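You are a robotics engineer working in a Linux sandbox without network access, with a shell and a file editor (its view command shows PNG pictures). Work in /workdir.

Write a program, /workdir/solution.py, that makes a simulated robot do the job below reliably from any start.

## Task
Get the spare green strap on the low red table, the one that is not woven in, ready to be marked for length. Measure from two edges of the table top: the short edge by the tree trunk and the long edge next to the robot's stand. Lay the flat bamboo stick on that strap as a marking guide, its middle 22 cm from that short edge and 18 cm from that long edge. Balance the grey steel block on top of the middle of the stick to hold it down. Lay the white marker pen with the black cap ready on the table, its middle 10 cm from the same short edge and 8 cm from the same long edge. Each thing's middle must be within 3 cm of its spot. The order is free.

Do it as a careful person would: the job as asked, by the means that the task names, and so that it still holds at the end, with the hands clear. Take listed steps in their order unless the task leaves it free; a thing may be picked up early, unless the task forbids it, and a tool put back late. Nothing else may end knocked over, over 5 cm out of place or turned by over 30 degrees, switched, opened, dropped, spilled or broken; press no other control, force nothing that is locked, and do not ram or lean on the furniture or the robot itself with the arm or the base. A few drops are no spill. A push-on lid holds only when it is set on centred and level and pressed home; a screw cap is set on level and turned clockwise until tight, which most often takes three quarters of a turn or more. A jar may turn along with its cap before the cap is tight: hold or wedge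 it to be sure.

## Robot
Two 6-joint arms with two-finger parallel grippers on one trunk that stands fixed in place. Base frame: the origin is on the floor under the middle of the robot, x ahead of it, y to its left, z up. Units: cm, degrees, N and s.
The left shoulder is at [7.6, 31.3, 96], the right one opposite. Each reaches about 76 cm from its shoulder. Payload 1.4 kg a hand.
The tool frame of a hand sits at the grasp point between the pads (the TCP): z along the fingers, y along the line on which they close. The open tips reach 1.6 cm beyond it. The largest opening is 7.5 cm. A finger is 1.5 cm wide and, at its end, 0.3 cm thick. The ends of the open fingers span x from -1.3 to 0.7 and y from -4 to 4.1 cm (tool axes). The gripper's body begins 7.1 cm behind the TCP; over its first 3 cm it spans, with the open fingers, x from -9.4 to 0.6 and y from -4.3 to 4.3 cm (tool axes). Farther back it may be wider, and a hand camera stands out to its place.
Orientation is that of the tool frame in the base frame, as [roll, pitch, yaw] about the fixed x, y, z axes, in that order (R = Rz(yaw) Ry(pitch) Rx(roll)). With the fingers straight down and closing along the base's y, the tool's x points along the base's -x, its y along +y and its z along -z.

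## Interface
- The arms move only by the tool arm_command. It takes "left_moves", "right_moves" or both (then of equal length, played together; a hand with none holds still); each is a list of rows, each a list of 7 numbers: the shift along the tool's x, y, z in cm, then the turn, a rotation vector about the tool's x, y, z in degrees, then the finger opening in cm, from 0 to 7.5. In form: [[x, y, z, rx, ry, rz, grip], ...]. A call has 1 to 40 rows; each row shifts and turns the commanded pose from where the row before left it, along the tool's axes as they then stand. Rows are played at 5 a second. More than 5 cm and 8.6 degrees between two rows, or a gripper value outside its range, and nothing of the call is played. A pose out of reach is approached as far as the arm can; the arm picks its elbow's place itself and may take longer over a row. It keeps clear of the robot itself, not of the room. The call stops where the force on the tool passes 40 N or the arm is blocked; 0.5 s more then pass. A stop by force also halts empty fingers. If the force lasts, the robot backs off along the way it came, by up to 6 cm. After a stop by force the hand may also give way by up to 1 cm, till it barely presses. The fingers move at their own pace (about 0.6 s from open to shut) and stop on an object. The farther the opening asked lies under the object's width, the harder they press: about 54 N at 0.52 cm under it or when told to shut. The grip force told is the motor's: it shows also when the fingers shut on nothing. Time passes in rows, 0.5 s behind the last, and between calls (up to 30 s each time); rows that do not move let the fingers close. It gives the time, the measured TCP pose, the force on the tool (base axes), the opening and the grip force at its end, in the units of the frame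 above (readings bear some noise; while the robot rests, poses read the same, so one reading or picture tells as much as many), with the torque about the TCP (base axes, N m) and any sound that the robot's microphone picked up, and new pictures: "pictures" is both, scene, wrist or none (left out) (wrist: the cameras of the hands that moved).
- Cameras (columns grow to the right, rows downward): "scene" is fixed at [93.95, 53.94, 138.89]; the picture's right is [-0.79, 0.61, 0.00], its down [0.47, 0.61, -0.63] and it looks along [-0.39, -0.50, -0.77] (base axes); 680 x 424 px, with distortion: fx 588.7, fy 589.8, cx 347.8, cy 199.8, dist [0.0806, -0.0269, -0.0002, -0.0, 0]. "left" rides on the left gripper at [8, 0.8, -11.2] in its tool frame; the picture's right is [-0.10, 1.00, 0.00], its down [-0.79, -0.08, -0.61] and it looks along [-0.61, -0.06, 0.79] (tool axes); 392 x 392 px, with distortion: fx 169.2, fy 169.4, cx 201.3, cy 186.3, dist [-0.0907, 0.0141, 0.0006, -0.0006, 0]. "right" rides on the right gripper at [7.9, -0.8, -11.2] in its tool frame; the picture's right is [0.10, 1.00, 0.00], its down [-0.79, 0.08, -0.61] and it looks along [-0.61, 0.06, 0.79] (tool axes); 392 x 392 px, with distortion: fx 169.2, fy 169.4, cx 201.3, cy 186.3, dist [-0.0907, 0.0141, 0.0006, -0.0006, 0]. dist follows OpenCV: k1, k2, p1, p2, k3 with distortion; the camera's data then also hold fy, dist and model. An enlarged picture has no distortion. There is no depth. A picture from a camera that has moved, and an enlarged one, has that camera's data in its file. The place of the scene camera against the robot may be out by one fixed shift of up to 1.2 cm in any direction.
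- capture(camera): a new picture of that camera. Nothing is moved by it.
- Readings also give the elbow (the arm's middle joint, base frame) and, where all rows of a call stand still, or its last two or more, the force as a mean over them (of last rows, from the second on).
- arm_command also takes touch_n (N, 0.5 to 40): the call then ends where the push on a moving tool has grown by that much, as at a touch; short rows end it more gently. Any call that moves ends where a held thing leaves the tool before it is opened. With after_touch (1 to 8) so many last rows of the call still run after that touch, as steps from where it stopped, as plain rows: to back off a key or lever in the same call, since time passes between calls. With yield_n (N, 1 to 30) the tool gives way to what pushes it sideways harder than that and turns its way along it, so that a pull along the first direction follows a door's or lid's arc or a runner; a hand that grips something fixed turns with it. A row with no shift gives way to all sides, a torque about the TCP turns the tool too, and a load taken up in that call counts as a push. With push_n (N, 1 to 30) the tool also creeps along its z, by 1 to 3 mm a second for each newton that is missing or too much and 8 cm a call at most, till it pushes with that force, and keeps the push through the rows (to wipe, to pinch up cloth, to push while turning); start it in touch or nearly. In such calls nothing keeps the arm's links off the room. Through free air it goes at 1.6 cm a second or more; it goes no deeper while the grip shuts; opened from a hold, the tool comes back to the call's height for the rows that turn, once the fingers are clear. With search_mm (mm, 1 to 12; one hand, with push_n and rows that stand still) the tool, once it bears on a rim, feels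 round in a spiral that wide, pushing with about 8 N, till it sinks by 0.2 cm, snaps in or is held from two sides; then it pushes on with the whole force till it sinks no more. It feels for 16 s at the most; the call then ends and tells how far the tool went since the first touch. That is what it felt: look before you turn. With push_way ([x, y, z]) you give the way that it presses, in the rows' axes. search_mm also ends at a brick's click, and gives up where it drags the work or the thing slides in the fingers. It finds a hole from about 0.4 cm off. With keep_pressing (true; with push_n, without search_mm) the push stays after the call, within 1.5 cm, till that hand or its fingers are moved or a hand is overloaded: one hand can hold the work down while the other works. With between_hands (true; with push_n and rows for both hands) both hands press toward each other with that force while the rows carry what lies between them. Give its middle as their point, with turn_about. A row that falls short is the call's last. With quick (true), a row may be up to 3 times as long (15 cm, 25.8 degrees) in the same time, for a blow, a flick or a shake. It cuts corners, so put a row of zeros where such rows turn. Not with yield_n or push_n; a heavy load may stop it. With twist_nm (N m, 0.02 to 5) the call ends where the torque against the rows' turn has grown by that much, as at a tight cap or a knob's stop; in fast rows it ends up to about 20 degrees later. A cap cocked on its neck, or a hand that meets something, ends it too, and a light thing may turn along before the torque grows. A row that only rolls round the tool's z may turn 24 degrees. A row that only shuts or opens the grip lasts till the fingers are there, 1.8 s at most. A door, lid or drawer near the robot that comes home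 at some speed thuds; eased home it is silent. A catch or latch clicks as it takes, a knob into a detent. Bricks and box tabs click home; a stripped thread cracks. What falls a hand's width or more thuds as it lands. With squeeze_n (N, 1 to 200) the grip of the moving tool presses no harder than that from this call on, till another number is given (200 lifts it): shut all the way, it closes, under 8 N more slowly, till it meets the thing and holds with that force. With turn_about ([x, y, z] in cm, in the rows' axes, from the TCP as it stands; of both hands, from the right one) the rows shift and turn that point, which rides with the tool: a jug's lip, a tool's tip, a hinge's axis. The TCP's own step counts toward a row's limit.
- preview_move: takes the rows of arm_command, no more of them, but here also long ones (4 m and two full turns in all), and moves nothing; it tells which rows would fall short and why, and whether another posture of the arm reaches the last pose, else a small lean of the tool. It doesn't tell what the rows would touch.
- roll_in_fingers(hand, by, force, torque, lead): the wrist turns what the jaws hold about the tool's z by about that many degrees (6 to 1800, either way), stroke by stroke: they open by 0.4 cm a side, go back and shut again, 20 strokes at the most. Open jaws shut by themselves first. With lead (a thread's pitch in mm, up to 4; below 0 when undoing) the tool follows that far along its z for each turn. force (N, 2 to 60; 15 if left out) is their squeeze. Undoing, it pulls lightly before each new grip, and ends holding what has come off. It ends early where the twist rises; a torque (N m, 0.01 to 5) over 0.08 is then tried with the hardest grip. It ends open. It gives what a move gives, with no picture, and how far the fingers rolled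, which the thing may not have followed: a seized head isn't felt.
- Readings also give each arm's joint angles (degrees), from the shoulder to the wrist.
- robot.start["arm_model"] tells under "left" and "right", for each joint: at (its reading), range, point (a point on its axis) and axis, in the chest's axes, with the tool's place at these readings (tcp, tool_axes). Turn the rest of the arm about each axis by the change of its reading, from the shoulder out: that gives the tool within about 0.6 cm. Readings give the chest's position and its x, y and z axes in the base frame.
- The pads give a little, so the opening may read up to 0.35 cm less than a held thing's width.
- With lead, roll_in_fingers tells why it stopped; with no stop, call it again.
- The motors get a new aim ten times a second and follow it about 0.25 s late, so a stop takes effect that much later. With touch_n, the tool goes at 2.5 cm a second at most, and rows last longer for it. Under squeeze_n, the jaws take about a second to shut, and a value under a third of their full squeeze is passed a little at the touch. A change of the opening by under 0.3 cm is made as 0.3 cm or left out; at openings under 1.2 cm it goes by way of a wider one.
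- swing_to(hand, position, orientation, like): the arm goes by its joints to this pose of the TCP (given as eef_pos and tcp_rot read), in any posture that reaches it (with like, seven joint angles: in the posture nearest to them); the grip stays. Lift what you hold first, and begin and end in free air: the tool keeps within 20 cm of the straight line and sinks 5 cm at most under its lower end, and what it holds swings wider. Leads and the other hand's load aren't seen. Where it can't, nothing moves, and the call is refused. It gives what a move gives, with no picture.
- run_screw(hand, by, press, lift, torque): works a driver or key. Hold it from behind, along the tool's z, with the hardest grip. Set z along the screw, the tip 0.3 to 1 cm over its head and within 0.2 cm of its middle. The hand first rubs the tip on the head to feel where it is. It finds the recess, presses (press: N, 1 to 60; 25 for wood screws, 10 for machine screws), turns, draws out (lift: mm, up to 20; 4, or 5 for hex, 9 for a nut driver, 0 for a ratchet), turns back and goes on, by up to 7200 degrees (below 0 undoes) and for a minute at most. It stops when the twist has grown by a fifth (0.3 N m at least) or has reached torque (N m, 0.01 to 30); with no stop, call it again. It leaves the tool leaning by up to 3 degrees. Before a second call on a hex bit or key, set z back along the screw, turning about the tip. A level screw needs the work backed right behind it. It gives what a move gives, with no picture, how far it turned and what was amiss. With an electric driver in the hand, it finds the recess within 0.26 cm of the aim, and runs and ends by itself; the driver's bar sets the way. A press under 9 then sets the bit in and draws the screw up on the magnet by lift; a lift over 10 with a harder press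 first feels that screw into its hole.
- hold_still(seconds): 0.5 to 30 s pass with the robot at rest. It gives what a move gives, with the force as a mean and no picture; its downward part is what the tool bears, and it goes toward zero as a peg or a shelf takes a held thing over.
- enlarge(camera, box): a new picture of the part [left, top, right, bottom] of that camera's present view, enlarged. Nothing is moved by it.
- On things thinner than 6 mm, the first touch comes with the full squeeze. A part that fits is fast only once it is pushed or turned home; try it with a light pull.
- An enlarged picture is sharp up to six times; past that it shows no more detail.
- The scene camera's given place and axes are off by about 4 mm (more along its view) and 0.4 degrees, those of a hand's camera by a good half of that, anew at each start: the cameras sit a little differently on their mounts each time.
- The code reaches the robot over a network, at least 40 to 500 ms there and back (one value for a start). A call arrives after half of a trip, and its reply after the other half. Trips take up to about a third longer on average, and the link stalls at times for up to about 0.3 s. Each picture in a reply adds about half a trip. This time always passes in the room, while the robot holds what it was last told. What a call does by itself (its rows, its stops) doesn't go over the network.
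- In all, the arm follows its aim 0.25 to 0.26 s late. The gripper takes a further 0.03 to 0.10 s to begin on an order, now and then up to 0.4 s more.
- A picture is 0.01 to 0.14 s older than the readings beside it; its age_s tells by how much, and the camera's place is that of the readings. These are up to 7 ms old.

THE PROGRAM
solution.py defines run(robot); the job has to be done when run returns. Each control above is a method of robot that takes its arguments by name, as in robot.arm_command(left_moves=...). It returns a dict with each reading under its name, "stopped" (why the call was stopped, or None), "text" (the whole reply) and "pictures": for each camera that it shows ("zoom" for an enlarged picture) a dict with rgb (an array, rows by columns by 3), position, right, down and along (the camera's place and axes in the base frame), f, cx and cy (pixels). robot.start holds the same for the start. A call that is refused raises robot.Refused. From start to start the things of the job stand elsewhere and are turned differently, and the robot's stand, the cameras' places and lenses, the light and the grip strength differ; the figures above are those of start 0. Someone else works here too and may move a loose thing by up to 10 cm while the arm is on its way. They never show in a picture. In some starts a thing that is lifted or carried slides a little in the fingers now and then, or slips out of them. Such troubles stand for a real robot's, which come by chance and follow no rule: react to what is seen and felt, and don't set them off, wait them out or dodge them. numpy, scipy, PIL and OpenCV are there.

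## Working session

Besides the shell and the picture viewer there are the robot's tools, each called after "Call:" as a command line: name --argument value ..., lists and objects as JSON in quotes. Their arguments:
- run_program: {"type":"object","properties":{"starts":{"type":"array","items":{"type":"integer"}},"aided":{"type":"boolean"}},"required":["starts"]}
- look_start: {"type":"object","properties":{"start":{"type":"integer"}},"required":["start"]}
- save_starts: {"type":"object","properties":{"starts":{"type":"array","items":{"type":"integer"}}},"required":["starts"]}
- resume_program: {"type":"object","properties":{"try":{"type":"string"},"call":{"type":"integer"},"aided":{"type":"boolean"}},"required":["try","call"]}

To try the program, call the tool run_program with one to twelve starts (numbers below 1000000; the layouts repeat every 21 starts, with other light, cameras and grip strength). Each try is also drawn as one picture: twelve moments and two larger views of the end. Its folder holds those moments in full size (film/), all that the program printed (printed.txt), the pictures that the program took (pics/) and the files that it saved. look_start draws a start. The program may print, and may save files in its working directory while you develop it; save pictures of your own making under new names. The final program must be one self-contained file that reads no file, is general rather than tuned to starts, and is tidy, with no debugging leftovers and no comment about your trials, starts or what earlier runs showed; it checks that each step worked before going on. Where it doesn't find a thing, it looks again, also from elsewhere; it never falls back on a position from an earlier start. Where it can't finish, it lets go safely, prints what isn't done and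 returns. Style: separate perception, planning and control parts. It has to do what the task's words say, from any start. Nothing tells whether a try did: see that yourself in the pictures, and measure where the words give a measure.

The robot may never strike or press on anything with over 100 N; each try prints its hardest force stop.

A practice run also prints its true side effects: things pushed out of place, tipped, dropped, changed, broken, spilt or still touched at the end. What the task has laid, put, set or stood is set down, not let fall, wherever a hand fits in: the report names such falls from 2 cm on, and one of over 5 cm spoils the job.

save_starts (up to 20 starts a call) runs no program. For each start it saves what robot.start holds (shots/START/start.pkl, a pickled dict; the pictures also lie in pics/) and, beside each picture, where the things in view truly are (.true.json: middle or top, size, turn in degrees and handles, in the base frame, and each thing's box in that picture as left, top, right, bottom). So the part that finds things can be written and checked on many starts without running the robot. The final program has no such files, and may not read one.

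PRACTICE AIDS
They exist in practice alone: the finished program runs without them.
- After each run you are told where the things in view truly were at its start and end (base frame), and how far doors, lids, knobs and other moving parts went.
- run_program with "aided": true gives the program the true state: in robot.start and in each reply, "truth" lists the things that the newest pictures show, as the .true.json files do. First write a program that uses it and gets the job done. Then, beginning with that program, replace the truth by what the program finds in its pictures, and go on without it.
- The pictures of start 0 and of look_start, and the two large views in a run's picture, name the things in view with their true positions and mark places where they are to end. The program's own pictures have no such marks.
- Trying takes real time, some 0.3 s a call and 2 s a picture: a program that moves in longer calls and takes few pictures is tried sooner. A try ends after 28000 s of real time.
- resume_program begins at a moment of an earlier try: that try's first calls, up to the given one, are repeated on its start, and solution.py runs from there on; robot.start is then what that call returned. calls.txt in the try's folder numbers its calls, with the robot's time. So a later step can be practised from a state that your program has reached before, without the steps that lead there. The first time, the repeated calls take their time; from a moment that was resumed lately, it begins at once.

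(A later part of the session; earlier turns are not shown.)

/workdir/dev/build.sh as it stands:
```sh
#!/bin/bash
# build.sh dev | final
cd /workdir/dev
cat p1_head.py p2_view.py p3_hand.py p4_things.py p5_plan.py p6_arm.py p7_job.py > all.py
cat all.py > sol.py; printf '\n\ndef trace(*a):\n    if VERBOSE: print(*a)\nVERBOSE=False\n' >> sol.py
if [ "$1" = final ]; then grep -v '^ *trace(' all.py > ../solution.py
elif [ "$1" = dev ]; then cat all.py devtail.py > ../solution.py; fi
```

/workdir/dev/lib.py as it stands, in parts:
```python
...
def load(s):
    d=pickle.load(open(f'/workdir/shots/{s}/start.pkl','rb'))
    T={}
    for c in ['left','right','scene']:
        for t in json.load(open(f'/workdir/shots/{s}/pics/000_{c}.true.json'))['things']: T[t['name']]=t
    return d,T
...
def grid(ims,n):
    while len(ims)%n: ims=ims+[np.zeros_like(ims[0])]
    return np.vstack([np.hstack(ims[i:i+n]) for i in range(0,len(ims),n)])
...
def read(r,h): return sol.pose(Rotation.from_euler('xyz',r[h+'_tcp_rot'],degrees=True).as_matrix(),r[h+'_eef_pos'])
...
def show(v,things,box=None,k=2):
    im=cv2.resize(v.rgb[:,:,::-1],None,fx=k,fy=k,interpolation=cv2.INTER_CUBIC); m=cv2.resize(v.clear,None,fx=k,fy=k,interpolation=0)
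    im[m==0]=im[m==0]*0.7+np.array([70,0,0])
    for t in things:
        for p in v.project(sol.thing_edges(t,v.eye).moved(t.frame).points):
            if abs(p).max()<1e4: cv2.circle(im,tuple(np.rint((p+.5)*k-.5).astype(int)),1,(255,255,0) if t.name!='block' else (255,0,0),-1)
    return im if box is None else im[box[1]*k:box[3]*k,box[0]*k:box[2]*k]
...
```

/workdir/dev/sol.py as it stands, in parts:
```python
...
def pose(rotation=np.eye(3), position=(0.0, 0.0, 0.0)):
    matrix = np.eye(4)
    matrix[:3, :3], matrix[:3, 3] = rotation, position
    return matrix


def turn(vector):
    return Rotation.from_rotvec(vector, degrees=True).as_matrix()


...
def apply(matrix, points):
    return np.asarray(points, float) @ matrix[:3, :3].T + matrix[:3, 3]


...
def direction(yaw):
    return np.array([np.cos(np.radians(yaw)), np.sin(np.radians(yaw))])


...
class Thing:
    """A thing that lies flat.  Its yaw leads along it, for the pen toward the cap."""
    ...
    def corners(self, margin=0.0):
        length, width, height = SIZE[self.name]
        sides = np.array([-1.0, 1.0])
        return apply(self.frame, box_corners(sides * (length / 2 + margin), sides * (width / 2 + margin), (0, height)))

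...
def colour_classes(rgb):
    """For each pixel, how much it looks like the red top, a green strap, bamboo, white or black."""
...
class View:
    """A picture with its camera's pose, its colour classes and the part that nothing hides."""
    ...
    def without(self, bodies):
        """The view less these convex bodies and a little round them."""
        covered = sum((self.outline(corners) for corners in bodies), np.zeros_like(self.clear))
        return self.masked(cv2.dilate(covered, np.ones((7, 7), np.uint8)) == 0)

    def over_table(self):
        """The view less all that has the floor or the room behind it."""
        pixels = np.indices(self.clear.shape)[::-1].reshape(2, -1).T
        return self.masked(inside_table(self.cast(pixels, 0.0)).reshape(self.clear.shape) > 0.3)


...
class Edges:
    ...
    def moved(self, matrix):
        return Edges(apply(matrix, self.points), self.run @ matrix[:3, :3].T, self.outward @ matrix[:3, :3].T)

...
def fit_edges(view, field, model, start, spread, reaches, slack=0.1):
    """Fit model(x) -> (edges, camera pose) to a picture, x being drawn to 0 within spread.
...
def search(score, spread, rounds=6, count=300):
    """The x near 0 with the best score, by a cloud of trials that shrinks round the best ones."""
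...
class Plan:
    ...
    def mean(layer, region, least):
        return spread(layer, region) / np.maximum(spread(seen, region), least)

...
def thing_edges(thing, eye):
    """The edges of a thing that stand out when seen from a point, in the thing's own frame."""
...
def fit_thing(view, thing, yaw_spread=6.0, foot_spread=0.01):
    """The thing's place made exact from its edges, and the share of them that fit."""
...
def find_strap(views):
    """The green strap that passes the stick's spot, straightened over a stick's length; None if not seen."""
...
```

```bash
cd /workdir/dev; cat lib.py; cat > t_held0.py <<'E'
import re,sys,glob,os,pickle,numpy as np
T=r'(\w+)\((-?[\d.]+),(-?[\d.]+) y(-?[\d.]+) f(-?[\d.]+)(?: t(\d+))?'
def things(l): return [(m[0],np.array([float(m[1]),float(m[2])]),float(m[3]),float(m[4]),m[5]) for m in re.findall(T,l)]
out=[]
for d in sorted(glob.glob('/workdir/runs/0*')):
    run=os.path.basename(d)
    if run<'008' or not os.path.exists(d+'/log.pkl'): continue
    L=open(d+'/out.txt').read().split('\n'); log=pickle.load(open(d+'/log.pkl','rb')); looks={e[2]:e for e in log if e[0]=='look'}
    k=0
    for i,l in enumerate(L):
        if l.startswith('move'): k=0
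        if 'look#' in l: n=int(re.search(r'look#(\d+)',l)[1])
        if l.startswith('layout') or '] layout' in l: lay={t[0]:t for t in things(l)}
        if l.startswith('truth held') and 'TRUE' in L[i+1]:
            held,exp=things(l)[:2]; tr={t[0]:t for t in things(L[i+1])}
            out.append(dict(run=run,k=k,look=looks[n],held=held,exp=exp,true=tr,lay=lay,stack=L[i+2].startswith('support'),q=float(l.split(') ')[1][:4]))); k+=1
pickle.dump(out,open('held.pkl','wb'))
for name in ('block','stick','pen'):
    for hand in ('right','left'):
        o=[]
        for e in out:
            if e['held'][0]==name and e['look'][1]==hand and e['k']==0 and e['q']>.6:
                h=np.radians(e['look'][4][3]); o.append((e['held'][1]-e['exp'][1])@[-np.sin(h),np.cos(h)])
        print(name,hand,np.round(o,2).tolist())
E
python t_held0.py
```

```text
import pickle, json, numpy as np, cv2
np.set_printoptions(precision=2,suppress=True,linewidth=200)
def load(s):
    d=pickle.load(open(f'/workdir/shots/{s}/start.pkl','rb'))
    T={}
    for c in ['left','right','scene']:
        for t in json.load(open(f'/workdir/shots/{s}/pics/000_{c}.true.json'))['things']: T[t['name']]=t
    return d,T
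def proj(p,X):
    R=np.array([p['right'],p['down'],p['along']]); c=(X-p['position'])@R.T
    x=c[...,0]/c[...,2]; y=c[...,1]/c[...,2]
    k=p.get('dist',np.zeros(5)); r2=x*x+y*y; g=1+k[0]*r2+k[1]*r2*r2
    xd=x*g+2*k[2]*x*y+k[3]*(r2+2*x*x); yd=y*g+k[2]*(r2+2*y*y)+2*k[3]*x*y
    return np.stack([p['f']*xd+p['cx'],p.get('fy',p['f'])*yd+p['cy']],-1)
def grid(ims,n):
    while len(ims)%n: ims=ims+[np.zeros_like(ims[0])]
    return np.vstack([np.hstack(ims[i:i+n]) for i in range(0,len(ims),n)])
import sol
from scipy.spatial.transform import Rotation
def read(r,h): return sol.pose(Rotation.from_euler('xyz',r[h+'_tcp_rot'],degrees=True).as_matrix(),r[h+'_eef_pos'])
NAMES={'stick':'bamboo packing stick','block':'steel weight','pen':'marker pen'}
def truth_things(T,F):
    Fi=np.linalg.inv(F); out={}
    for k,n in NAMES.items():
        if n in T:
            t=T[n]; out[k]=sol.Thing(k,sol.apply(Fi,t['centre'])[:2],t['yaw']-sol.bearing(F[:2,0]))
    return out
def handview(r,h,F):
    v=sol.View(r['pictures'][h]); Fi=np.linalg.inv(F); v.pose=Fi@v.pose; tool=Fi@read(r,h)
    for part in sol.hand_parts(r[h+'_grip_width']): v.hide(sol.apply(tool,part))
    return v,tool
def draw(v,edges,extra=()):
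    im=v.rgb[:,:,::-1].copy(); im[v.clear==0]=im[v.clear==0]*0.7+np.array([70,0,0])
    for p in v.project(edges.points):
        if abs(p).max()<1e4: cv2.circle(im,tuple(np.rint(p).astype(int)),0,(255,255,0),-1)
    for t in extra:
        P=v.project(t.corners()[[1,3,7,5]]); cv2.polylines(im,[np.rint(P*8).astype(np.int32)],True,(255,0,0),1,cv2.LINE_AA,3)
    return im
def logged(run):
    L=pickle.load(open(f'/workdir/runs/{run}/log.pkl','rb')); V={}
    for e in L:
        if e[0]=='look':
            v=sol.View.__new__(sol.View); v.__dict__.update(e[3]); v.colour=sol.colour_classes(v.rgb); v.stance=e[4]; v.hand=e[1]; V[e[2]]=v
    return L,V
def TH(n,x,y,yaw,f=0.): return sol.Thing(n,np.array([x,y],float),yaw,f)
def show(v,things,box=None,k=2):
    im=cv2.resize(v.rgb[:,:,::-1],None,fx=k,fy=k,interpolation=cv2.INTER_CUBIC); m=cv2.resize(v.clear,None,fx=k,fy=k,interpolation=0)
    im[m==0]=im[m==0]*0.7+np.array([70,0,0])
    for t in things:
        for p in v.project(sol.thing_edges(t,v.eye).moved(t.frame).points):
            if abs(p).max()<1e4: cv2.circle(im,tuple(np.rint((p+.5)*k-.5).astype(int)),1,(255,255,0) if t.name!='block' else (255,0,0),-1)
    return im if box is None else im[box[1]*k:box[3]*k,box[0]*k:box[2]*k]
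def ortho(v,z=0.1,box=(-24,24,-2,24),res=0.05):
    g=np.stack(np.meshgrid(np.arange(box[0],box[1],res),np.arange(box[3],box[2],-res)),-1)
    return cv2.remap(v.rgb[:,:,::-1],v.project(sol.at_height(g,z)).astype(np.float32),None,cv2.INTER_CUBIC)
block right [-0.36, -0.56, -0.28, -0.4, -0.46, -0.23, -0.43, -0.45, -0.29, -0.23, -0.36, -0.49, -0.07, -0.23, 0.16, -0.14, -0.25, -0.67, -0.17, -0.37, -0.31, -0.12, -0.24, -0.12, -0.17]
block left [0.04, 0.06, 0.31, 0.26, -0.03, -0.0, -0.09, -0.05]
stick right [-0.27, -0.16, -0.43, -0.19, -0.27, -0.4, -0.22, -0.22, 0.03, -0.13, 0.13, -0.26, -0.13]
stick left [-0.16, 0.15, 0.22, -0.64, 0.32, 0.2, 0.06, 0.15, -0.01, -0.13, -0.12, 0.0, 0.19]
pen right [-0.02, -0.12, -0.07, -0.21, 0.08, -0.14, -0.21, -0.06, -0.05, 0.26, -0.11, -0.15, 0.03]
pen left [-0.38]
```

```bash
cd /workdir/dev; cat > t_held1.py <<'E'
from lib import *
import sys
H=pickle.load(open('held.pkl','rb'))
def view(e):
    v=sol.View.__new__(sol.View); v.__dict__.update(e['look'][3]); v.colour=sol.colour_classes(v.rgb); return v.over_table()
def th(t): return sol.Thing(t[0],t[1],t[2],t[3])
if __name__=='__main__':
    B=[e for e in H if e['held'][0]=='block' and e['stack']]
    for i,e in enumerate(B):
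        if e['q']<0.66: print(i,e['run'],e['look'][2],e['q'],round(e['exp'][3]-e['true']['b'][3],2),e['true']['b'][4])
    pick=[e for e in B if (e['run'],e['look'][2]) in (('011_start7',17),('011_start7',18))]+[e for e in B if e['run']=='008_start2'][:1]+[e for e in B if e['run']=='010_start25'][:1]
    cv2.imwrite('/workdir/dev/w.png',grid([show(view(e),[th(e['exp'])],(110,40,290,300),k=2) for e in pick],4))
E
python t_held1.py
```

```text
0 008_start0 17 0.61 0.09 4
2 008_start2 17 0.63 0.32 1
3 008_start2 18 0.61 0.36 2
26 011_start7 17 0.64 1.24 2
27 011_start7 18 0.56 1.23 2
29 011_start7 36 0.65 0.04 1
31 011_start7 48 0.62 0.21 0
33 011_start7 64 0.65 0.08 0
38 011_start8 17 0.61 0.25 4
```

View /workdir/dev/w.png

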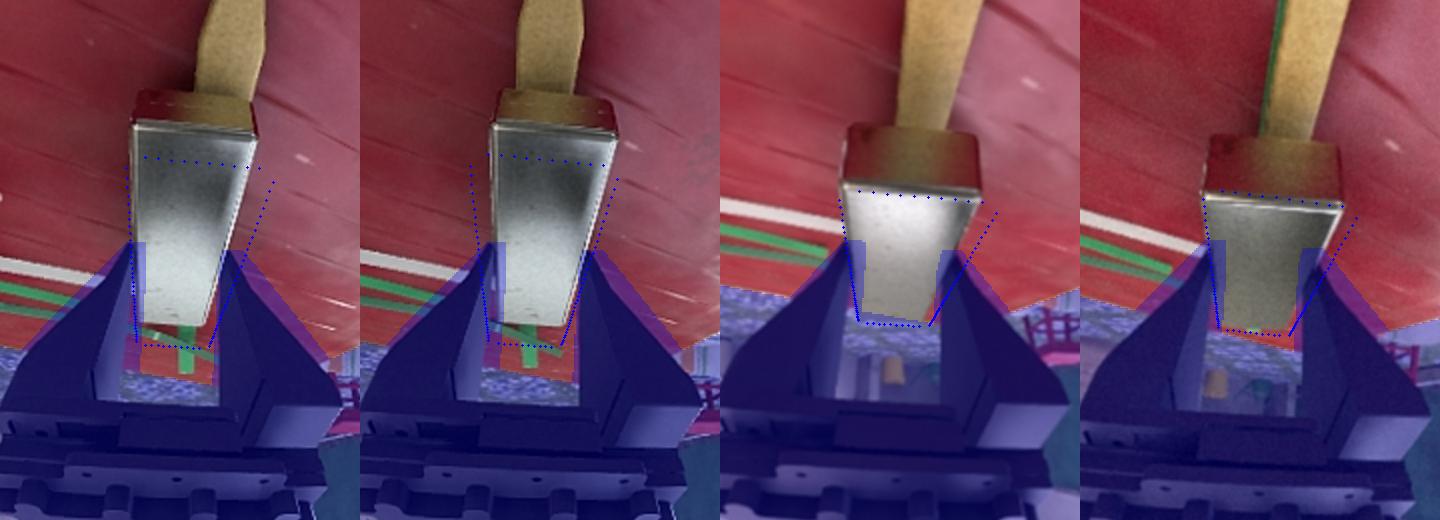

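```bash
cd /workdir/dev; cat > t_held2.py <<'E'
from t_held1 import *
from sol import *
def fit2(view, thing, spread):
    colour = view.colour
    field = {"stick": colour["yellow"], "block": 0.6 * colour["grey"] + 0.4 * colour["white"],
             "pen": np.maximum(colour["grey"], colour["black"])}[thing.name]
    edges = thing_edges(thing, view.eye)
    def shifted(x):
        return Thing(thing.name, apply(thing.frame,[x[0],x[1],0])[:2], thing.yaw + x[2], thing.foot + x[3])
    x, quality = fit_edges(view, field, lambda x: (edges.moved(shifted(x).frame @ pose(turn([0,x[4],0]))), view.pose), np.zeros(5),
                           np.array(spread), (1.2, 1.0, 0.8, 0.6, 0.4, 0.3), slack=0.08)
    return shifted(x), quality, x
if __name__=='__main__':
  name=sys.argv[1]; spread=eval(sys.argv[2]); verbose=len(sys.argv)>3; R=[]
  for e in H:
    if e['held'][0]!=name or e['k']!=0 or (name=='block' and not e['stack']): continue
    v=view(e); exp=th(e['exp']); tr=e['true'][name[0]]
    fits=[fit2(v,replace(exp,foot=exp.foot-s),spread) for s in ((0,.7,1.4) if name=='block' else (0,))]
    held,q,x=max(fits,key=lambda f:f[1])
    h=e['look'][4][3]; A=np.array([direction(h),direction(h+90)])
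    if name=='block':
        st=e['lay']['stick']; sup,qs=fit_thing(v.without([exp.corners(.2),held.corners(.2)]),th(st),yaw_spread=1.0)
        t=tr[1]-e['true']['s'][1]; ee=A@(exp.xy-sup.xy-t); eh=A@(held.xy-sup.xy-t)
    else: ee=A@(exp.xy-tr[1]); eh=A@(held.xy-tr[1])
    R.append([*ee,exp.foot-tr[3]-.05,*eh,held.foot-tr[3]-.05,q])
    if verbose: print(e['run'][2:],e['look'][1][0],np.round(R[-1],2),'pitch',round(x[4],1),tr[4],np.round([f[1] for f in fits],2))
  R=np.array(R); print(spread,'mean',R.mean(0),'sd',R.std(0),'max',abs(R).max(0))
E
./build.sh x; python t_held2.py block "(1.0,0.3,0.3,0.6,3.0)" v;  python t_held2.py block "(1.0,0.3,0.3,0.6,0.01)"; python t_held2.py block "(1.0,0.15,0.3,0.6,3.0)"; python t_held2.py block "(1.0,0.3,0.8,0.6,5.0)"
```

```text
8_start0 r [-0.31  0.13  0.04 -0.12  0.06 -0.38  0.86] pitch -1.1 4 [0.86 0.72 0.64]
8_start2 r [-0.6   0.41  0.27 -0.14  0.23 -0.43  0.86] pitch -0.7 1 [0.86 0.77 0.73]
9_start1 r [-0.38  0.05  0.28 -0.14 -0.07 -0.12  0.93] pitch -2.3 3 [0.93 0.91 0.7 ]
9_start13 r [-0.16  0.37  0.28 -0.07  0.1  -0.18  1.  ] pitch -2.2 1 [1.  1.  0.8]
9_start13 r [-0.22  0.3  -0.03 -0.1   0.02 -0.18  0.98] pitch -1.8 2 [0.98 0.98 0.79]
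9_start14 r [-0.12  0.13 -0.12  0.07  0.12 -0.54  0.94] pitch 0.8 0 [0.9  0.94 0.75]
9_start4 r [-0.31  0.35  0.24 -0.22  0.09 -0.15  0.95] pitch 1.0 4 [0.95 0.94 0.93]
9_start4 r [-0.08  0.43 -0.41 -0.03  0.2  -0.38  0.93] pitch -0.1 2 [0.93 0.91 0.8 ]
0_start13 r [-0.18  0.42  0.03  0.14  0.13 -0.34  0.97] pitch -2.9 3 [0.96 0.97 0.79]
0_start14 r [-0.39  0.13  0.03 -0.1   0.07 -0.26  0.86] pitch -0.2 2 [0.84 0.86 0.85]
0_start25 r [-0.39  0.31  0.14 -0.03  0.09 -0.19  0.96] pitch -0.5 3 [0.96 0.96 0.96]
1_start5 r [-0.64 -0.28  0.39 -0.3  -0.13 -0.11  0.97] pitch -1.2 3 [0.97 0.93 0.93]
1_start6 r [-0.34  0.03  0.53 -0.15 -0.04 -0.    1.02] pitch -1.2 1 [1.02 1.02 0.99]
1_start7 r [-0.13  0.3   1.19 -0.12  0.13 -0.28  1.01] pitch -2.5 2 [0.92 1.01 1.  ]
1_start7 r [-0.26  0.25 -0.01 -0.38 -0.1   0.01  0.67] pitch -0.4 1 [0.67 0.63 0.49]
1_start7 r [ 0.05  0.18 -0.05 -0.01 -0.1  -0.13  0.74] pitch 1.1 1 [0.74 0.74 0.74]
1_start7 r [-0.18  0.31  0.02  0.19  0.08 -0.21  0.7 ] pitch -0.7 1 [0.7  0.7  0.69]
1_start7 r [-0.49  0.16  0.65 -0.49 -0.   -0.16  0.83] pitch -0.6 1 [0.83 0.82 0.81]
1_start7 l [-0.39  0.09 -0.    0.03 -0.03 -0.08  0.82] pitch -1.4 2 [0.8  0.82 0.45]
1_start8 l [-1.11  0.23  0.2  -0.46  0.2  -0.22  0.7 ] pitch -0.7 4 [0.7  0.58 0.53]
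(1.0, 0.3, 0.3, 0.6, 3.0) mean [-0.33  0.21  0.18 -0.12  0.05 -0.22  0.88] sd [0.24 0.17 0.33 0.18 0.1  0.14 0.11] max [1.11 0.43 1.19 0.49 0.23 0.54 1.02]
(1.0, 0.3, 0.3, 0.6, 0.01) mean [-0.33  0.21  0.18 -0.16  0.05 -0.26  0.84] sd [0.24 0.17 0.33 0.29 0.12 0.28 0.11] max [1.11 0.43 1.19 0.67 0.24 0.76 1.03]
(1.0, 0.15, 0.3, 0.6, 3.0) mean [-0.33  0.21  0.18 -0.09  0.07 -0.24  0.88] sd [0.24 0.17 0.33 0.17 0.1  0.15 0.11] max [1.11 0.43 1.19 0.47 0.25 0.55 1.02]
(1.0, 0.3, 0.8, 0.6, 5.0) mean [-0.33  0.21  0.18 -0.1   0.05 -0.21  0.89] sd [0.24 0.17 0.33 0.18 0.1  0.14 0.11] max [1.11 0.43 1.19 0.46 0.23 0.42 1.02]
```

```bash
cd /workdir/dev; python t_held2.py stick "(1.0,0.3,0.5,0.4,3.0)" v;  python t_held2.py pen "(1.0,0.3,0.5,0.4,3.0)" v
```

```text
8_start0 l [ 0.11  0.48 -0.38 -0.4   0.35 -0.35  0.89] pitch 0.1 5 [0.89]
8_start2 l [ 0.06 -0.28 -0.07 -0.42 -0.16  0.14  0.93] pitch 1.6 1 [0.93]
8_start2 r [-0.25 -0.06 -0.15 -0.34 -0.3   0.04  0.98] pitch 0.8 1 [0.98]
9_start1 l [ 1.17 -0.59  0.38  0.79 -0.5   0.4   0.84] pitch 1.8 3 [0.84]
9_start1 r [-0.29  0.11  0.05 -0.36 -0.05  0.26  0.94] pitch 0.3 1 [0.94]
9_start13 l [ 0.79 -0.79  0.88  1.03 -1.12  1.09  0.7 ] pitch 0.2 2 [0.7]
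9_start13 r [-0.21  0.15  0.03 -0.23 -0.2   0.08  0.98] pitch 0.6 1 [0.98]
9_start14 l [ 0.48 -0.1  -0.26  0.37  0.18 -0.17  0.92] pitch 0.5 1 [0.92]
9_start14 r [-0.65  0.35  0.02 -0.54  0.18  0.26  0.94] pitch 0.0 0 [0.94]
9_start4 r [ 0.29 -0.08 -0.13  0.46 -0.02 -0.25  0.88] pitch 1.4 2 [0.88]
0_start13 r [ 1.14 -0.03 -0.37  0.55 -0.39 -0.4   0.8 ] pitch 2.9 6 [0.8]
0_start14 l [ 0.32  0.16 -0.41  0.47  0.29 -0.23  0.86] pitch 0.1 1 [0.86]
0_start14 r [ 0.43  0.12 -0.03  0.11 -0.1  -0.13  0.88] pitch 0.6 2 [0.88]
0_start25 l [ 0.88 -0.18 -0.47  0.54 -0.12 -0.12  0.93] pitch 1.4 2 [0.93]
0_start25 r [ 0.21  0.06 -0.23  0.38 -0.13 -0.26  0.96] pitch 0.6 3 [0.96]
0_start25 r [-0.2  -0.1  -0.15 -0.02 -0.09 -0.31  0.93] pitch 0.6 1 [0.93]
0_start25 r [-0.28 -0.11 -0.09  0.15 -0.23 -0.29  0.97] pitch -0.4 1 [0.97]
1_start5 l [ 0.38  0.09 -0.61  0.24  0.19 -0.42  0.75] pitch 0.7 1 [0.75]
1_start6 l [ 0.25 -0.85  0.29 -0.15 -0.74  0.44  0.86] pitch 1.7 4 [0.86]
1_start6 r [-0.51 -0.38 -0.96  0.34 -0.27 -0.95  0.71] pitch 0.2 2 [0.71]
1_start7 l [ 0.09  0.11 -0.33 -0.2  -0.01 -0.07  0.98] pitch 0.4 1 [0.98]
1_start7 r [-0.43  0.15 -0.03 -0.5  -0.1   0.02  0.72] pitch 1.2 2 [0.72]
1_start7 r [-0.28  0.25  0.07  0.09 -0.03  0.17  0.56] pitch 1.0 2 [0.56]
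1_start7 r [-0.81  0.58  0.1  -0.8   0.4  -0.02  0.95] pitch 1.4 1 [0.95]
1_start7 l [ 0.31 -0.15  0.09  0.3  -0.22 -0.07  0.95] pitch 0.9 3 [0.95]
1_start8 l [ 0.26  0.17 -0.1   0.51  0.21 -0.11  0.82] pitch 0.9 3 [0.82]
1_start8 l [-0.03 -0.48 -0.01 -0.13 -0.3   0.03  0.91] pitch 0.5 1 [0.91]
(1.0, 0.3, 0.5, 0.4, 3.0) mean [ 0.12 -0.05 -0.11  0.08 -0.12 -0.04  0.87] sd [0.5  0.34 0.33 0.44 0.32 0.36 0.1 ] max [1.17 0.85 0.96 1.03 1.12 1.09 0.98]
8_start0 r [ 0.35  0.27  0.07  0.29  0.29 -0.09  0.98] pitch -0.0 36 [0.98]
8_start2 r [ 0.    0.24  0.02  0.14  0.15 -0.11  1.  ] pitch -0.5 36 [1.]
9_start1 r [ 0.29  0.18 -0.26  0.33  0.11 -0.31  0.97] pitch -0.1 2 [0.97]
9_start13 r [ 0.82  1.9  -0.18  0.81  1.7  -0.12  0.92] pitch 0.6 16 [0.92]
9_start14 r [ 0.11 -0.09  0.06 -0.2  -0.03  0.3   0.64] pitch 1.2 18 [0.64]
9_start4 r [ 0.05  0.21 -0.3   0.11  0.08 -0.4   1.  ] pitch -0.7 4 [1.]
0_start13 r [ 0.61  1.91 -0.22  0.57  1.71 -0.14  0.92] pitch 0.6 11 [0.92]
0_start13 l [ 0.04  0.44 -0.18 -0.02  0.07 -0.11  1.  ] pitch -0.1 5 [1.]
0_start14 r [ 0.08  0.01  0.08 -0.18 -0.03  0.23  0.69] pitch 0.8 31 [0.69]
0_start25 r [ 0.28  0.09 -0.11  0.39  0.03 -0.15  0.98] pitch -0.1 1 [0.98]
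1_start5 r [ 0.15 -0.11  0.2   0.34  0.12  0.13  0.87] pitch -0.3 35 [0.87]
1_start6 r [ 0.41 -0.05  0.41 -0.15 -0.16  0.2   1.  ] pitch -0.8 12 [1.]
1_start7 r [0.34 0.26 0.21 0.37 0.11 0.23 1.  ] pitch 0.2 4 [1.]
1_start8 r [-0.12  0.21 -0.09  0.33  0.23 -0.16  0.91] pitch -0.3 5 [0.91]
(1.0, 0.3, 0.5, 0.4, 3.0) mean [ 0.24  0.39 -0.02  0.22  0.31 -0.04  0.92] sd [0.24 0.64 0.2  0.28 0.58 0.21 0.11] max [0.82 1.91 0.41 0.81 1.71 0.4  1.  ]
```

```bash
cd /workdir/dev; cat > t_rel.py <<'E'
import re,sys,glob,os,numpy as np
np.set_printoptions(precision=2,suppress=True,linewidth=200)
T=r'(\w+)\((-?[\d.]+),(-?[\d.]+) y(-?[\d.]+) f(-?[\d.]+)(?: t(\d+))?'
def things(l): return {m[0]:(np.array([float(m[1]),float(m[2])]),float(m[3]),float(m[4]),m[5]) for m in re.findall(T,l)}
def strap_true(l):
    m=re.search(r'strap\((-?[\d.]+),(-?[\d.]+) (-?[\d.]+),(-?[\d.]+)\)',l); p=np.array([float(x) for x in m.groups()]).reshape(2,2)
    a0,b0=np.array([-30.6,2.2]),np.array([18.4,18.9]); z=lambda v:v[0]+1j*v[1]
    r=z(p[1]-p[0])/z(b0-a0); r/=abs(r); c=z(p.mean(0))+r*(z([-4,9.5])-z((a0+b0)/2)); return np.array([c.real,c.imag]),21+np.degrees(np.angle(r))
def lat(p,c,yaw): return (p-c)@[-np.sin(np.radians(yaw)),np.cos(np.radians(yaw))]
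if __name__=='__main__':
  first=[];rel=[]
  for d in sorted(glob.glob('/workdir/runs/0*')):
    run=os.path.basename(d)
    if run<(sys.argv[1] if len(sys.argv)>1 else '008') or not os.path.exists(d+'/out.txt'): continue
    L=open(d+'/out.txt').read().split('\n'); k=0
    for i,l in enumerate(L):
        if '] layout' in l and 'TRUE' in L[i+1]:
            e=things(l); t=things(L[i+1]); c,y=strap_true(L[i+1])
            if abs(y-21)>20: break
            if k==0: first.append(lat(e['strap'][0],c,y))
            k+=1
            if np.linalg.norm(t['s'][0]-c)<3:
                on=np.linalg.norm(t['s'][0]-t['b'][0])<3
                r=[lat(e['strap'][0],c,y),lat(e['stick'][0],t['s'][0],y),lat(t['s'][0],c,y),lat(e['stick'][0],e['strap'][0],y)]; rel.append(r)
                if not on or not locals().get('was'): print(run,'err strap %.2f err stick %.2f | stick-strap true %.2f est %.2f'%tuple(r), 'block-stick %.2f block-strap %.2f t%s'%(lat(t['b'][0],t['s'][0],y),lat(t['b'][0],c,y),t['b'][3]) if on else '')
                was=on
  print(np.array(first),np.mean(first)); print(np.mean(rel,0),np.std(rel,0))
E
python t_rel.py
```

```text
Traceback (most recent call last):
  File "/workdir/dev/t_rel.py", line 18, in <module>
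    e=things(l); t=things(L[i+1]); c,y=strap_true(L[i+1])
                                       ~~~~~~~~~~^^^^^^^^
  File "/workdir/dev/t_rel.py", line 6, in strap_true
    m=re.search(r'strap\((-?[\d.]+),(-?[\d.]+) (-?[\d.]+),(-?[\d.]+)\)',l); p=np.array([float(x) for x in m.groups()]).reshape(2,2)
                                                                                                          ^^^^^^^^
AttributeError: 'NoneType' object has no attribute 'groups'
```

```bash
cd /workdir/dev; sed -i "s/if '\] layout' in l and 'TRUE' in L\[i+1\]:/if '] layout' in l and 'TRUE' in L[i+1] and 'strap' in L[i+1] and ' s(' in L[i+1] and ' b(' in L[i+1]:/" t_rel.py; python t_rel.py
```

```text
Traceback (most recent call last):
  File "/workdir/dev/t_rel.py", line 18, in <module>
    e=things(l); t=things(L[i+1]); c,y=strap_true(L[i+1])
                                       ~~~~~~~~~~^^^^^^^^
  File "/workdir/dev/t_rel.py", line 6, in strap_true
    m=re.search(r'strap\((-?[\d.]+),(-?[\d.]+) (-?[\d.]+),(-?[\d.]+)\)',l); p=np.array([float(x) for x in m.groups()]).reshape(2,2)
                                                                                                          ^^^^^^^^
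AttributeError: 'NoneType' object has no attribute 'groups'
```

```bash
cd /workdir/dev; grep -m2 TRUE ../runs/008_start0/out.txt; grep -m1 TRUE ../runs/009_start1/out.txt; python t_rel.py 009
```

```text
      TRUE s(8.3,26.1 y-178 f-0.05 t0) b(-8.0,16.0 y92 f-0.05 t0) p(-16.9,-20.9 y92 f-0.00 t0) strap(off 1.73 y20.4)
      TRUE s(8.3,26.1 y-178 f-0.05 t0) b(-8.0,16.0 y92 f-0.05 t0) p(-16.9,-20.9 y92 f-0.00 t0) strap(off 1.73 y20.4)
      TRUE s(10.0,26.8 y182 f-0.05 t0) b(-5.5,15.6 y92 f0.05 t0) p(-17.3,-19.5 y92 f-0.00 t0) strap(-30.6,2.2 18.4,18.9)
009_start1 err strap 0.16 err stick -0.30 | stick-strap true 0.39 est -0.07 
009_start1 err strap -0.00 err stick -0.37 | stick-strap true -0.05 est -0.42 
009_start1 err strap -0.15 err stick -0.30 | stick-strap true -0.05 est -0.20 block-stick -0.09 block-strap -0.15 t1
009_start13 err strap 0.03 err stick -0.45 | stick-strap true 1.56 est 1.09 
009_start13 err strap 0.20 err stick -0.35 | stick-strap true 1.61 est 1.06 block-stick 0.32 block-strap 1.92 t3
009_start13 err strap 0.30 err stick -0.45 | stick-strap true 2.61 est 1.86 
009_start13 err strap -0.08 err stick -0.43 | stick-strap true 0.66 est 0.30 
009_start13 err strap -0.05 err stick -0.37 | stick-strap true 0.73 est 0.42 block-stick 0.45 block-strap 1.18 t6
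009_start14 err strap 0.13 err stick -0.13 | stick-strap true -0.18 est -0.44 
009_start14 err strap -0.04 err stick -0.30 | stick-strap true -0.30 est -0.56 
009_start14 err strap 0.12 err stick -0.31 | stick-strap true 0.38 est -0.04 
009_start14 err strap 0.12 err stick -0.25 | stick-strap true 0.54 est 0.18 block-stick -0.14 block-strap 0.40 t1
009_start4 err strap -0.12 err stick -0.42 | stick-strap true -0.07 est -0.37 
009_start4 err strap -0.12 err stick 0.15 | stick-strap true -0.21 est 0.06 block-stick -1.77 block-strap -1.98 t15
010_start13 err strap -0.11 err stick -0.35 | stick-strap true -0.00 est -0.24 
010_start13 err strap -0.11 err stick -0.26 | stick-strap true 0.09 est -0.05 block-stick 0.11 block-strap 0.21 t0
010_start14 err strap 0.38 err stick -0.19 | stick-strap true 1.48 est 0.91 
010_start14 err strap 0.09 err stick -0.25 | stick-strap true 0.34 est 0.00 
010_start14 err strap -0.09 err stick -0.24 | stick-strap true 0.47 est 0.32 block-stick -0.50 block-strap -0.03 t0
010_start25 err strap -0.30 err stick -0.76 | stick-strap true -0.86 est -1.32 
010_start25 err strap 0.15 err stick -0.26 | stick-strap true 1.37 est 0.97 
010_start25 err strap -0.04 err stick -0.55 | stick-strap true 0.49 est -0.03 
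010_start25 err strap -0.13 err stick -0.53 | stick-strap true 0.57 est 0.17 block-stick -0.39 block-strap 0.18 t0
011_start5 err strap -0.13 err stick -0.29 | stick-strap true 0.05 est -0.11 
011_start5 err strap -0.22 err stick -0.22 | stick-strap true 0.17 est 0.17 block-stick -0.17 block-strap -0.01 t0
011_start6 err strap -0.05 err stick -0.39 | stick-strap true -0.15 est -0.48 
011_start6 err strap -0.07 err stick -0.30 | stick-strap true -0.16 est -0.39 block-stick -0.21 block-strap -0.37 t2
011_start7 err strap 0.32 err stick -0.31 | stick-strap true 0.29 est -0.33 
011_start7 err strap 0.59 err stick 0.22 | stick-strap true 1.69 est 1.32 block-stick 2.13 block-strap 3.82 t12
011_start8 err strap 0.22 err stick -0.19 | stick-strap true -0.24 est -0.66 
011_start8 err strap 0.14 err stick -0.48 | stick-strap true 0.44 est -0.18 
011_start8 err strap 0.13 err stick -0.30 | stick-strap true 0.42 est -0.01 block-stick -0.21 block-strap 0.21 t0
[ 0.13 -0.05  0.05 -0.01  0.05  0.05 -0.05 -0.05 -0.05  0.25  0.05] 0.032603443853722304
[-0.   -0.31  0.4   0.09] [0.18 0.16 0.66 0.58]
```

```bash
cd /workdir/dev; awk '/^move/{c++} c==14' ../runs/011_start7/out.txt | head -1 | cut -c1-100;  awk '/^move/{c++} c==13' ../runs/011_start7/out.txt | sed -E 's/ p\([^)]*\)//; s/ b\([^)]*\)//; s/ +/ /g' | cut -c1-130 | awk '{print} /truth risen/{getline; print; exit}' | grep -v "^ send l"
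```

```text
move left block(-7.48,14.49 y59.6 f-0.00) h60 o0.0 t20 l0 -> block(-14.00,4.00 y75.0 f0.00) h-105 o0
move right stick(-1.29,8.70 y56.7 f0.00) h57 o-3.0 t20 l0 -> stick(-2.17,8.29 y56.5 f0.10) h56 o-3.0 t20 l0 cost 0.7
 send r [-2.69 6.14 7.61 56.5 19.77 -0.44] lag [ 0.37 0.14 0.43 -0.25 -0.23 -0.44] w7.38 F[-5. -4. 4.]
 look#73 r q0.82 err [ 1.35 -0.53 0.83 -2.25 -0.41 -0.91]
again 0.83 [stick(-1.10,9.06 y55.3 f-0.00) 0.82] [stick(-1.09,9.06 y55.3 f-0.00) 0.85]
 send r [-2.94 6.26 3.44 55.9 20. 0.12] lag [ 0.37 0.01 0.3 0.31 -0.23 -0.32] w5.00 F[-4. -2. 4.]
 look#74 r q0.84 err [ 1.37 -0.53 0.84 -2.4 -0.28 -1.14]
again 0.64 [stick(-1.07,9.12 y56.3 f-0.00) 0.69] [stick(-1.07,9.12 y56.3 f-0.00) 0.69]
 send r [-2.81 6.35 2.52 55.82 20.32 0.08] lag [ 0.43 -0.06 0.25 -0.16 0.09 -0.24] w5.00 F[-8. -5. 7.]
 send r [-2.71 6.64 1.97 56.16 20.62 -0.11] lag [ 0.59 0.16 0.55 -0.3 0.71 -0.35] w5.00 F[-6. -4. 5.]
truth before grip stick(-1.07,9.12 y56.3 f-0.00)
 TRUE s(-1.0,9.0 y-123 f-0.05 t0) strap(-17.3,-14.4 12.9,27.6)
 send r [-2.47 6.83 1.92 56.42 20.82 -0.48] lag [ 0.83 0.35 0.5 -0.04 0.91 -0.73] w1.94 F[ 3. 2. -0.]
 send r [-2.46 6.84 1.92 56.42 20.82 -0.48] lag [ 0.84 0.35 0.5 -0.04 0.91 -0.73] w1.94 F[2. 1. 1.]
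truth gripped stick(-0.98,9.06 y56.4 f-0.00)
 TRUE s(-0.4,9.2 y-122 f0.05 t0) strap(-3.6,32.2 0.1,-19.5)
 send r [-1.95 6.89 3.44 56.37 20.82 -0.86] lag [-0.33 -0.3 -0.98 -0.01 -0.91 0.35] w1.94 F[ 5. 2. -4.]
 send r [-2.7 6.48 4.08 56.51 19.92 -0.48] lag [-0.25 -0.35 -0.84 0.09 -0.9 0. ] w1.94 F[ 8. 4. -8.]
 send r [-4.04 5.67 3.99 56.51 19.42 0.09] lag [-0.4 -0.39 -0.93 0.01 -1.4 0.09] w1.94 F[ 6. 5. -6.]
 look#75 r q0.40 err [ 1.37 -0.53 0.84 -2.4 -0.28 -1.14]
truth held stick(-2.08,8.09 y56.5 f2.25) 0.57 stick(-2.56,7.90 y56.5 f2.07)
 TRUE s(-2.2,8.0 y-122 f1.95 t2) strap(-3.6,32.2 -0.2,-19.5)
 send r [-3.87 6.05 3.97 56.5 20.72 -0.02] lag [-0.38 -0.56 -0.88 0. -1.49 0.07] w1.94 F[ 2. 0. -2.]
 look#76 r q0.41 err [ 1.37 -0.53 0.84 -2.4 -0.28 -1.14]
truth held stick(-1.93,8.51 y56.5 f2.24) 0.57 stick(-2.15,8.11 y56.5 f2.05)
 TRUE s(-1.9,8.4 y-122 f2.05 t0) strap(-3.6,32.2 -0.2,-19.5)
 send r [-3.21 6.69 4.21 56.67 22.32 -0.4 ] lag [ 0.26 -0.06 0.31 0.18 0.01 -0.33] w1.94 F[-4. -2. 4.]
 send r [-3.4 6.82 4.1 56.61 22.22 -0.3 ] lag [ 0.3 -0.09 0.35 0.11 -0.09 -0.23] w1.94 F[-2. -1. 3.]
 send r [-3.62 6.74 3.58 56.65 22.02 -0.21] lag [ 0.11 -0.19 0.18 0.15 -0.29 -0.14] w1.94 F[-3. -3. 3.]
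 send r [-3.47 6.81 3.24 56.61 22.12 -0.3 ] lag [ 0.18 -0.06 0.19 0.11 -0.19 -0.23] w1.94 F[-6. -5. 5.]
 send r [-3.42 6.81 2.94 56.51 22.22 -0.3 ] lag [ 0.22 -0.06 0.24 0.01 -0.09 -0.23] w1.94 F[-4. -2. 4.]
 send r [-3.39 6.88 2.67 56.61 22.22 -0.3 ] lag [ 0.27 -0. 0.32 0.11 -0.09 -0.23] w1.94 F[-5. -5. 5.]
 send r [-3.49 6.73 2.19 56.55 22.02 -0.21] lag [ 0.18 -0.16 0.19 0.05 -0.29 -0.14] w1.94 F[-4. -2. 3.]
 send r [-3.33 6.76 2.32 56.51 22.12 -0.3 ] lag [ 0.16 0.03 0.13 -0.04 0.1 -0.09] w1.94 F[-3. -1. 2.]
truth down stick(-1.64,8.85 y56.5 f0.40) stick(-2.17,8.29 y56.5 f0.10)
 TRUE s(-1.3,9.3 y-122 f0.45 t1) strap(-3.6,32.2 -0.2,-19.5)
 send r [-3.34 6.76 2.32 56.51 22.12 -0.3 ] lag [ 0.15 0.03 0.13 -0.04 0.1 -0.09] w5.44 F[ 0. 0. -1.]
truth opened
 TRUE s(-1.3,9.3 y-122 f0.05 t0) strap(-3.6,32.2 -0.2,-19.5)
 send r [-3.42 6.64 3.69 56.48 21.72 -0.12] lag [-0.22 -0.15 -0.76 0.01 -0.5 0.28] w5.44 F[ 4. 2. -3.]
 send r [-3.27 6.79 12.83 56.48 21.82 -0.12] lag [-0.07 0.01 -0.62 0.01 -0.4 0.28] w5.44 F[ 3. 2. -3.]
truth risen
 TRUE s(-1.3,9.3 y-122 f0.05 t0) strap(-3.6,32.2 -0.2,-19.5)
```

```bash
cd /workdir/dev; sed -i "s/out.append(dict(run=run,k=k,/out.append(dict(line=L[i+1],run=run,k=k,/" t_held0.py; python t_held0.py >/dev/null; cat > t_held3.py <<'E'
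from t_held2 import *
from t_rel import strap_true, lat
R=[];ims=[]
for e in H:
    if e['held'][0]!='stick' or e['run']<'009': continue
    c,y=strap_true(e['line']); tr=e['true']['s']
    if np.linalg.norm(tr[1]-c)>4 or abs(y-21)>15: continue
    v=view(e); exp=th(e['exp']); held,q,x=fit2(v,exp,(1.0,0.3,0.5,0.4,3.0))
    st=find_strap([v.without([held.corners(.1)])]); ls=th(e['lay']['strap'])
    t=lat(tr[1],c,y)
    r=[t,lat(held.xy,ls.xy,ls.yaw)-t,lat(held.xy,st.xy,st.yaw)-t if st else 9,held.foot-tr[3]-.05]; R.append(r)
    print(e['run'][2:],e['look'][1][0],e['k'],np.round(r,2),'yaw',ls.yaw,st and st.yaw,round(y,1))
    if e['run'] in('009_start13','011_start8') : ims.append(show(v,[held],(60,0,340,330),k=1))
R=np.array(R); print(R.mean(0),R.std(0)); cv2.imwrite('w.png',grid(ims,4))
E
python t_held3.py
```

```text
9_start1 l 0 [-1.2  -0.56 -0.72  0.4 ] yaw 21.5 21.0 21.0
9_start1 l 1 [ 1.63  0.14  0.32 -0.61] yaw 21.5 22.5 22.2
9_start1 r 0 [0.41 0.06 9.   0.26] yaw 21.0 None 21.8
9_start1 r 1 [-0.03 -0.07  9.    0.4 ] yaw 21.0 None 21.8
9_start13 l 0 [ 0.25 -1.07 -1.04  1.09] yaw 21.5 20.5 21.2
9_start13 l 1 [ 0.91 -1.03 -0.04  0.57] yaw 21.5 21.0 21.2
9_start13 r 0 [ 0.89 -0.57  0.13  0.08] yaw 28.5 24.0 27.9
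9_start13 r 1 [ 0.77 -0.68  0.64 -0.04] yaw 28.5 21.0 27.9
9_start14 l 0 [-0.14  0.15 -0.32 -0.17] yaw 21.0 23.5 21.0
9_start14 l 1 [-0.51  0.05  0.24 -0.15] yaw 21.0 18.5 21.0
9_start14 r 0 [ 0.09 -0.17 -0.31  0.26] yaw 29.5 30.0 29.7
9_start14 r 1 [ 0.19 -0.31 -0.12  0.29] yaw 29.5 28.0 29.7
9_start4 r 0 [ 0.53  0.1  -0.1  -0.25] yaw 21.0 21.5 21.1
9_start4 r 1 [ 0.53 -0.25 -0.46 -0.11] yaw 21.0 21.5 21.1
0_start13 r 0 [ 1.06 -0.35  0.32 -0.4 ] yaw 21.0 14.5 21.0
0_start13 r 1 [ 0.69 -0.13 -0.12 -0.44] yaw 21.0 20.5 21.0
0_start14 l 0 [-0.17  0.23 -0.41 -0.23] yaw 21.0 25.0 21.0
0_start14 l 1 [-0.19  0.07 -0.1  -0.29] yaw 21.0 21.5 21.0
0_start14 r 0 [ 0.83 -0.61  0.34 -0.13] yaw 28.5 22.5 27.3
0_start14 r 1 [ 0.72 -0.6  -0.33 -0.25] yaw 28.5 28.5 27.3
0_start25 r 0 [ 0.75 -0.06  0.62 -0.26] yaw 21.0 16.0 21.0
0_start25 r 1 [ 0.04 -0.14 -0.38 -0.45] yaw 21.0 23.5 21.0
0_start25 r 0 [-0.72  0.34  0.62 -0.31] yaw 19.5 14.0 18.6
0_start25 r 1 [-0.21  0.15  0.47 -0.33] yaw 19.5 14.0 18.6
0_start25 r 0 [ 0.73 -0.37 -0.37 -0.29] yaw 26.0 29.5 25.7
0_start25 r 1 [ 0.55 -0.46  0.54 -0.32] yaw 26.0 21.0 25.7
1_start5 l 0 [ 0.35  0.14 -0.12 -0.42] yaw 21.5 22.0 21.0
1_start5 l 1 [-0.12  0.11 -0.07 -0.39] yaw 21.5 22.5 21.0
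1_start6 r 0 [ 1.18 -0.2   0.11 -0.95] yaw 21.0 21.5 21.0
1_start6 r 1 [ 0.16  0.05  0.2  -0.63] yaw 21.0 19.0 21.0
1_start7 l 0 [-0.18 -0.16 -0.97 -0.07] yaw 21.0 28.0 21.0
1_start7 l 1 [ 0.22 -0.34  0.2  -0.26] yaw 21.0 18.0 21.0
1_start8 l 0 [ 0.04  0.16 -0.01 -0.11] yaw 21.0 21.0 21.0
1_start8 l 1 [-0.08  0.09 -0.08 -0.07] yaw 21.0 21.0 21.0
1_start8 l 0 [ 0.36 -0.21  0.74  0.03] yaw 21.0 13.0 19.4
1_start8 l 1 [ 0.37 -0.34 -0.14  0.2 ] yaw 21.0 19.5 19.4
[ 0.3  -0.19  0.48 -0.12] [0.55 0.34 2.11 0.37]
```

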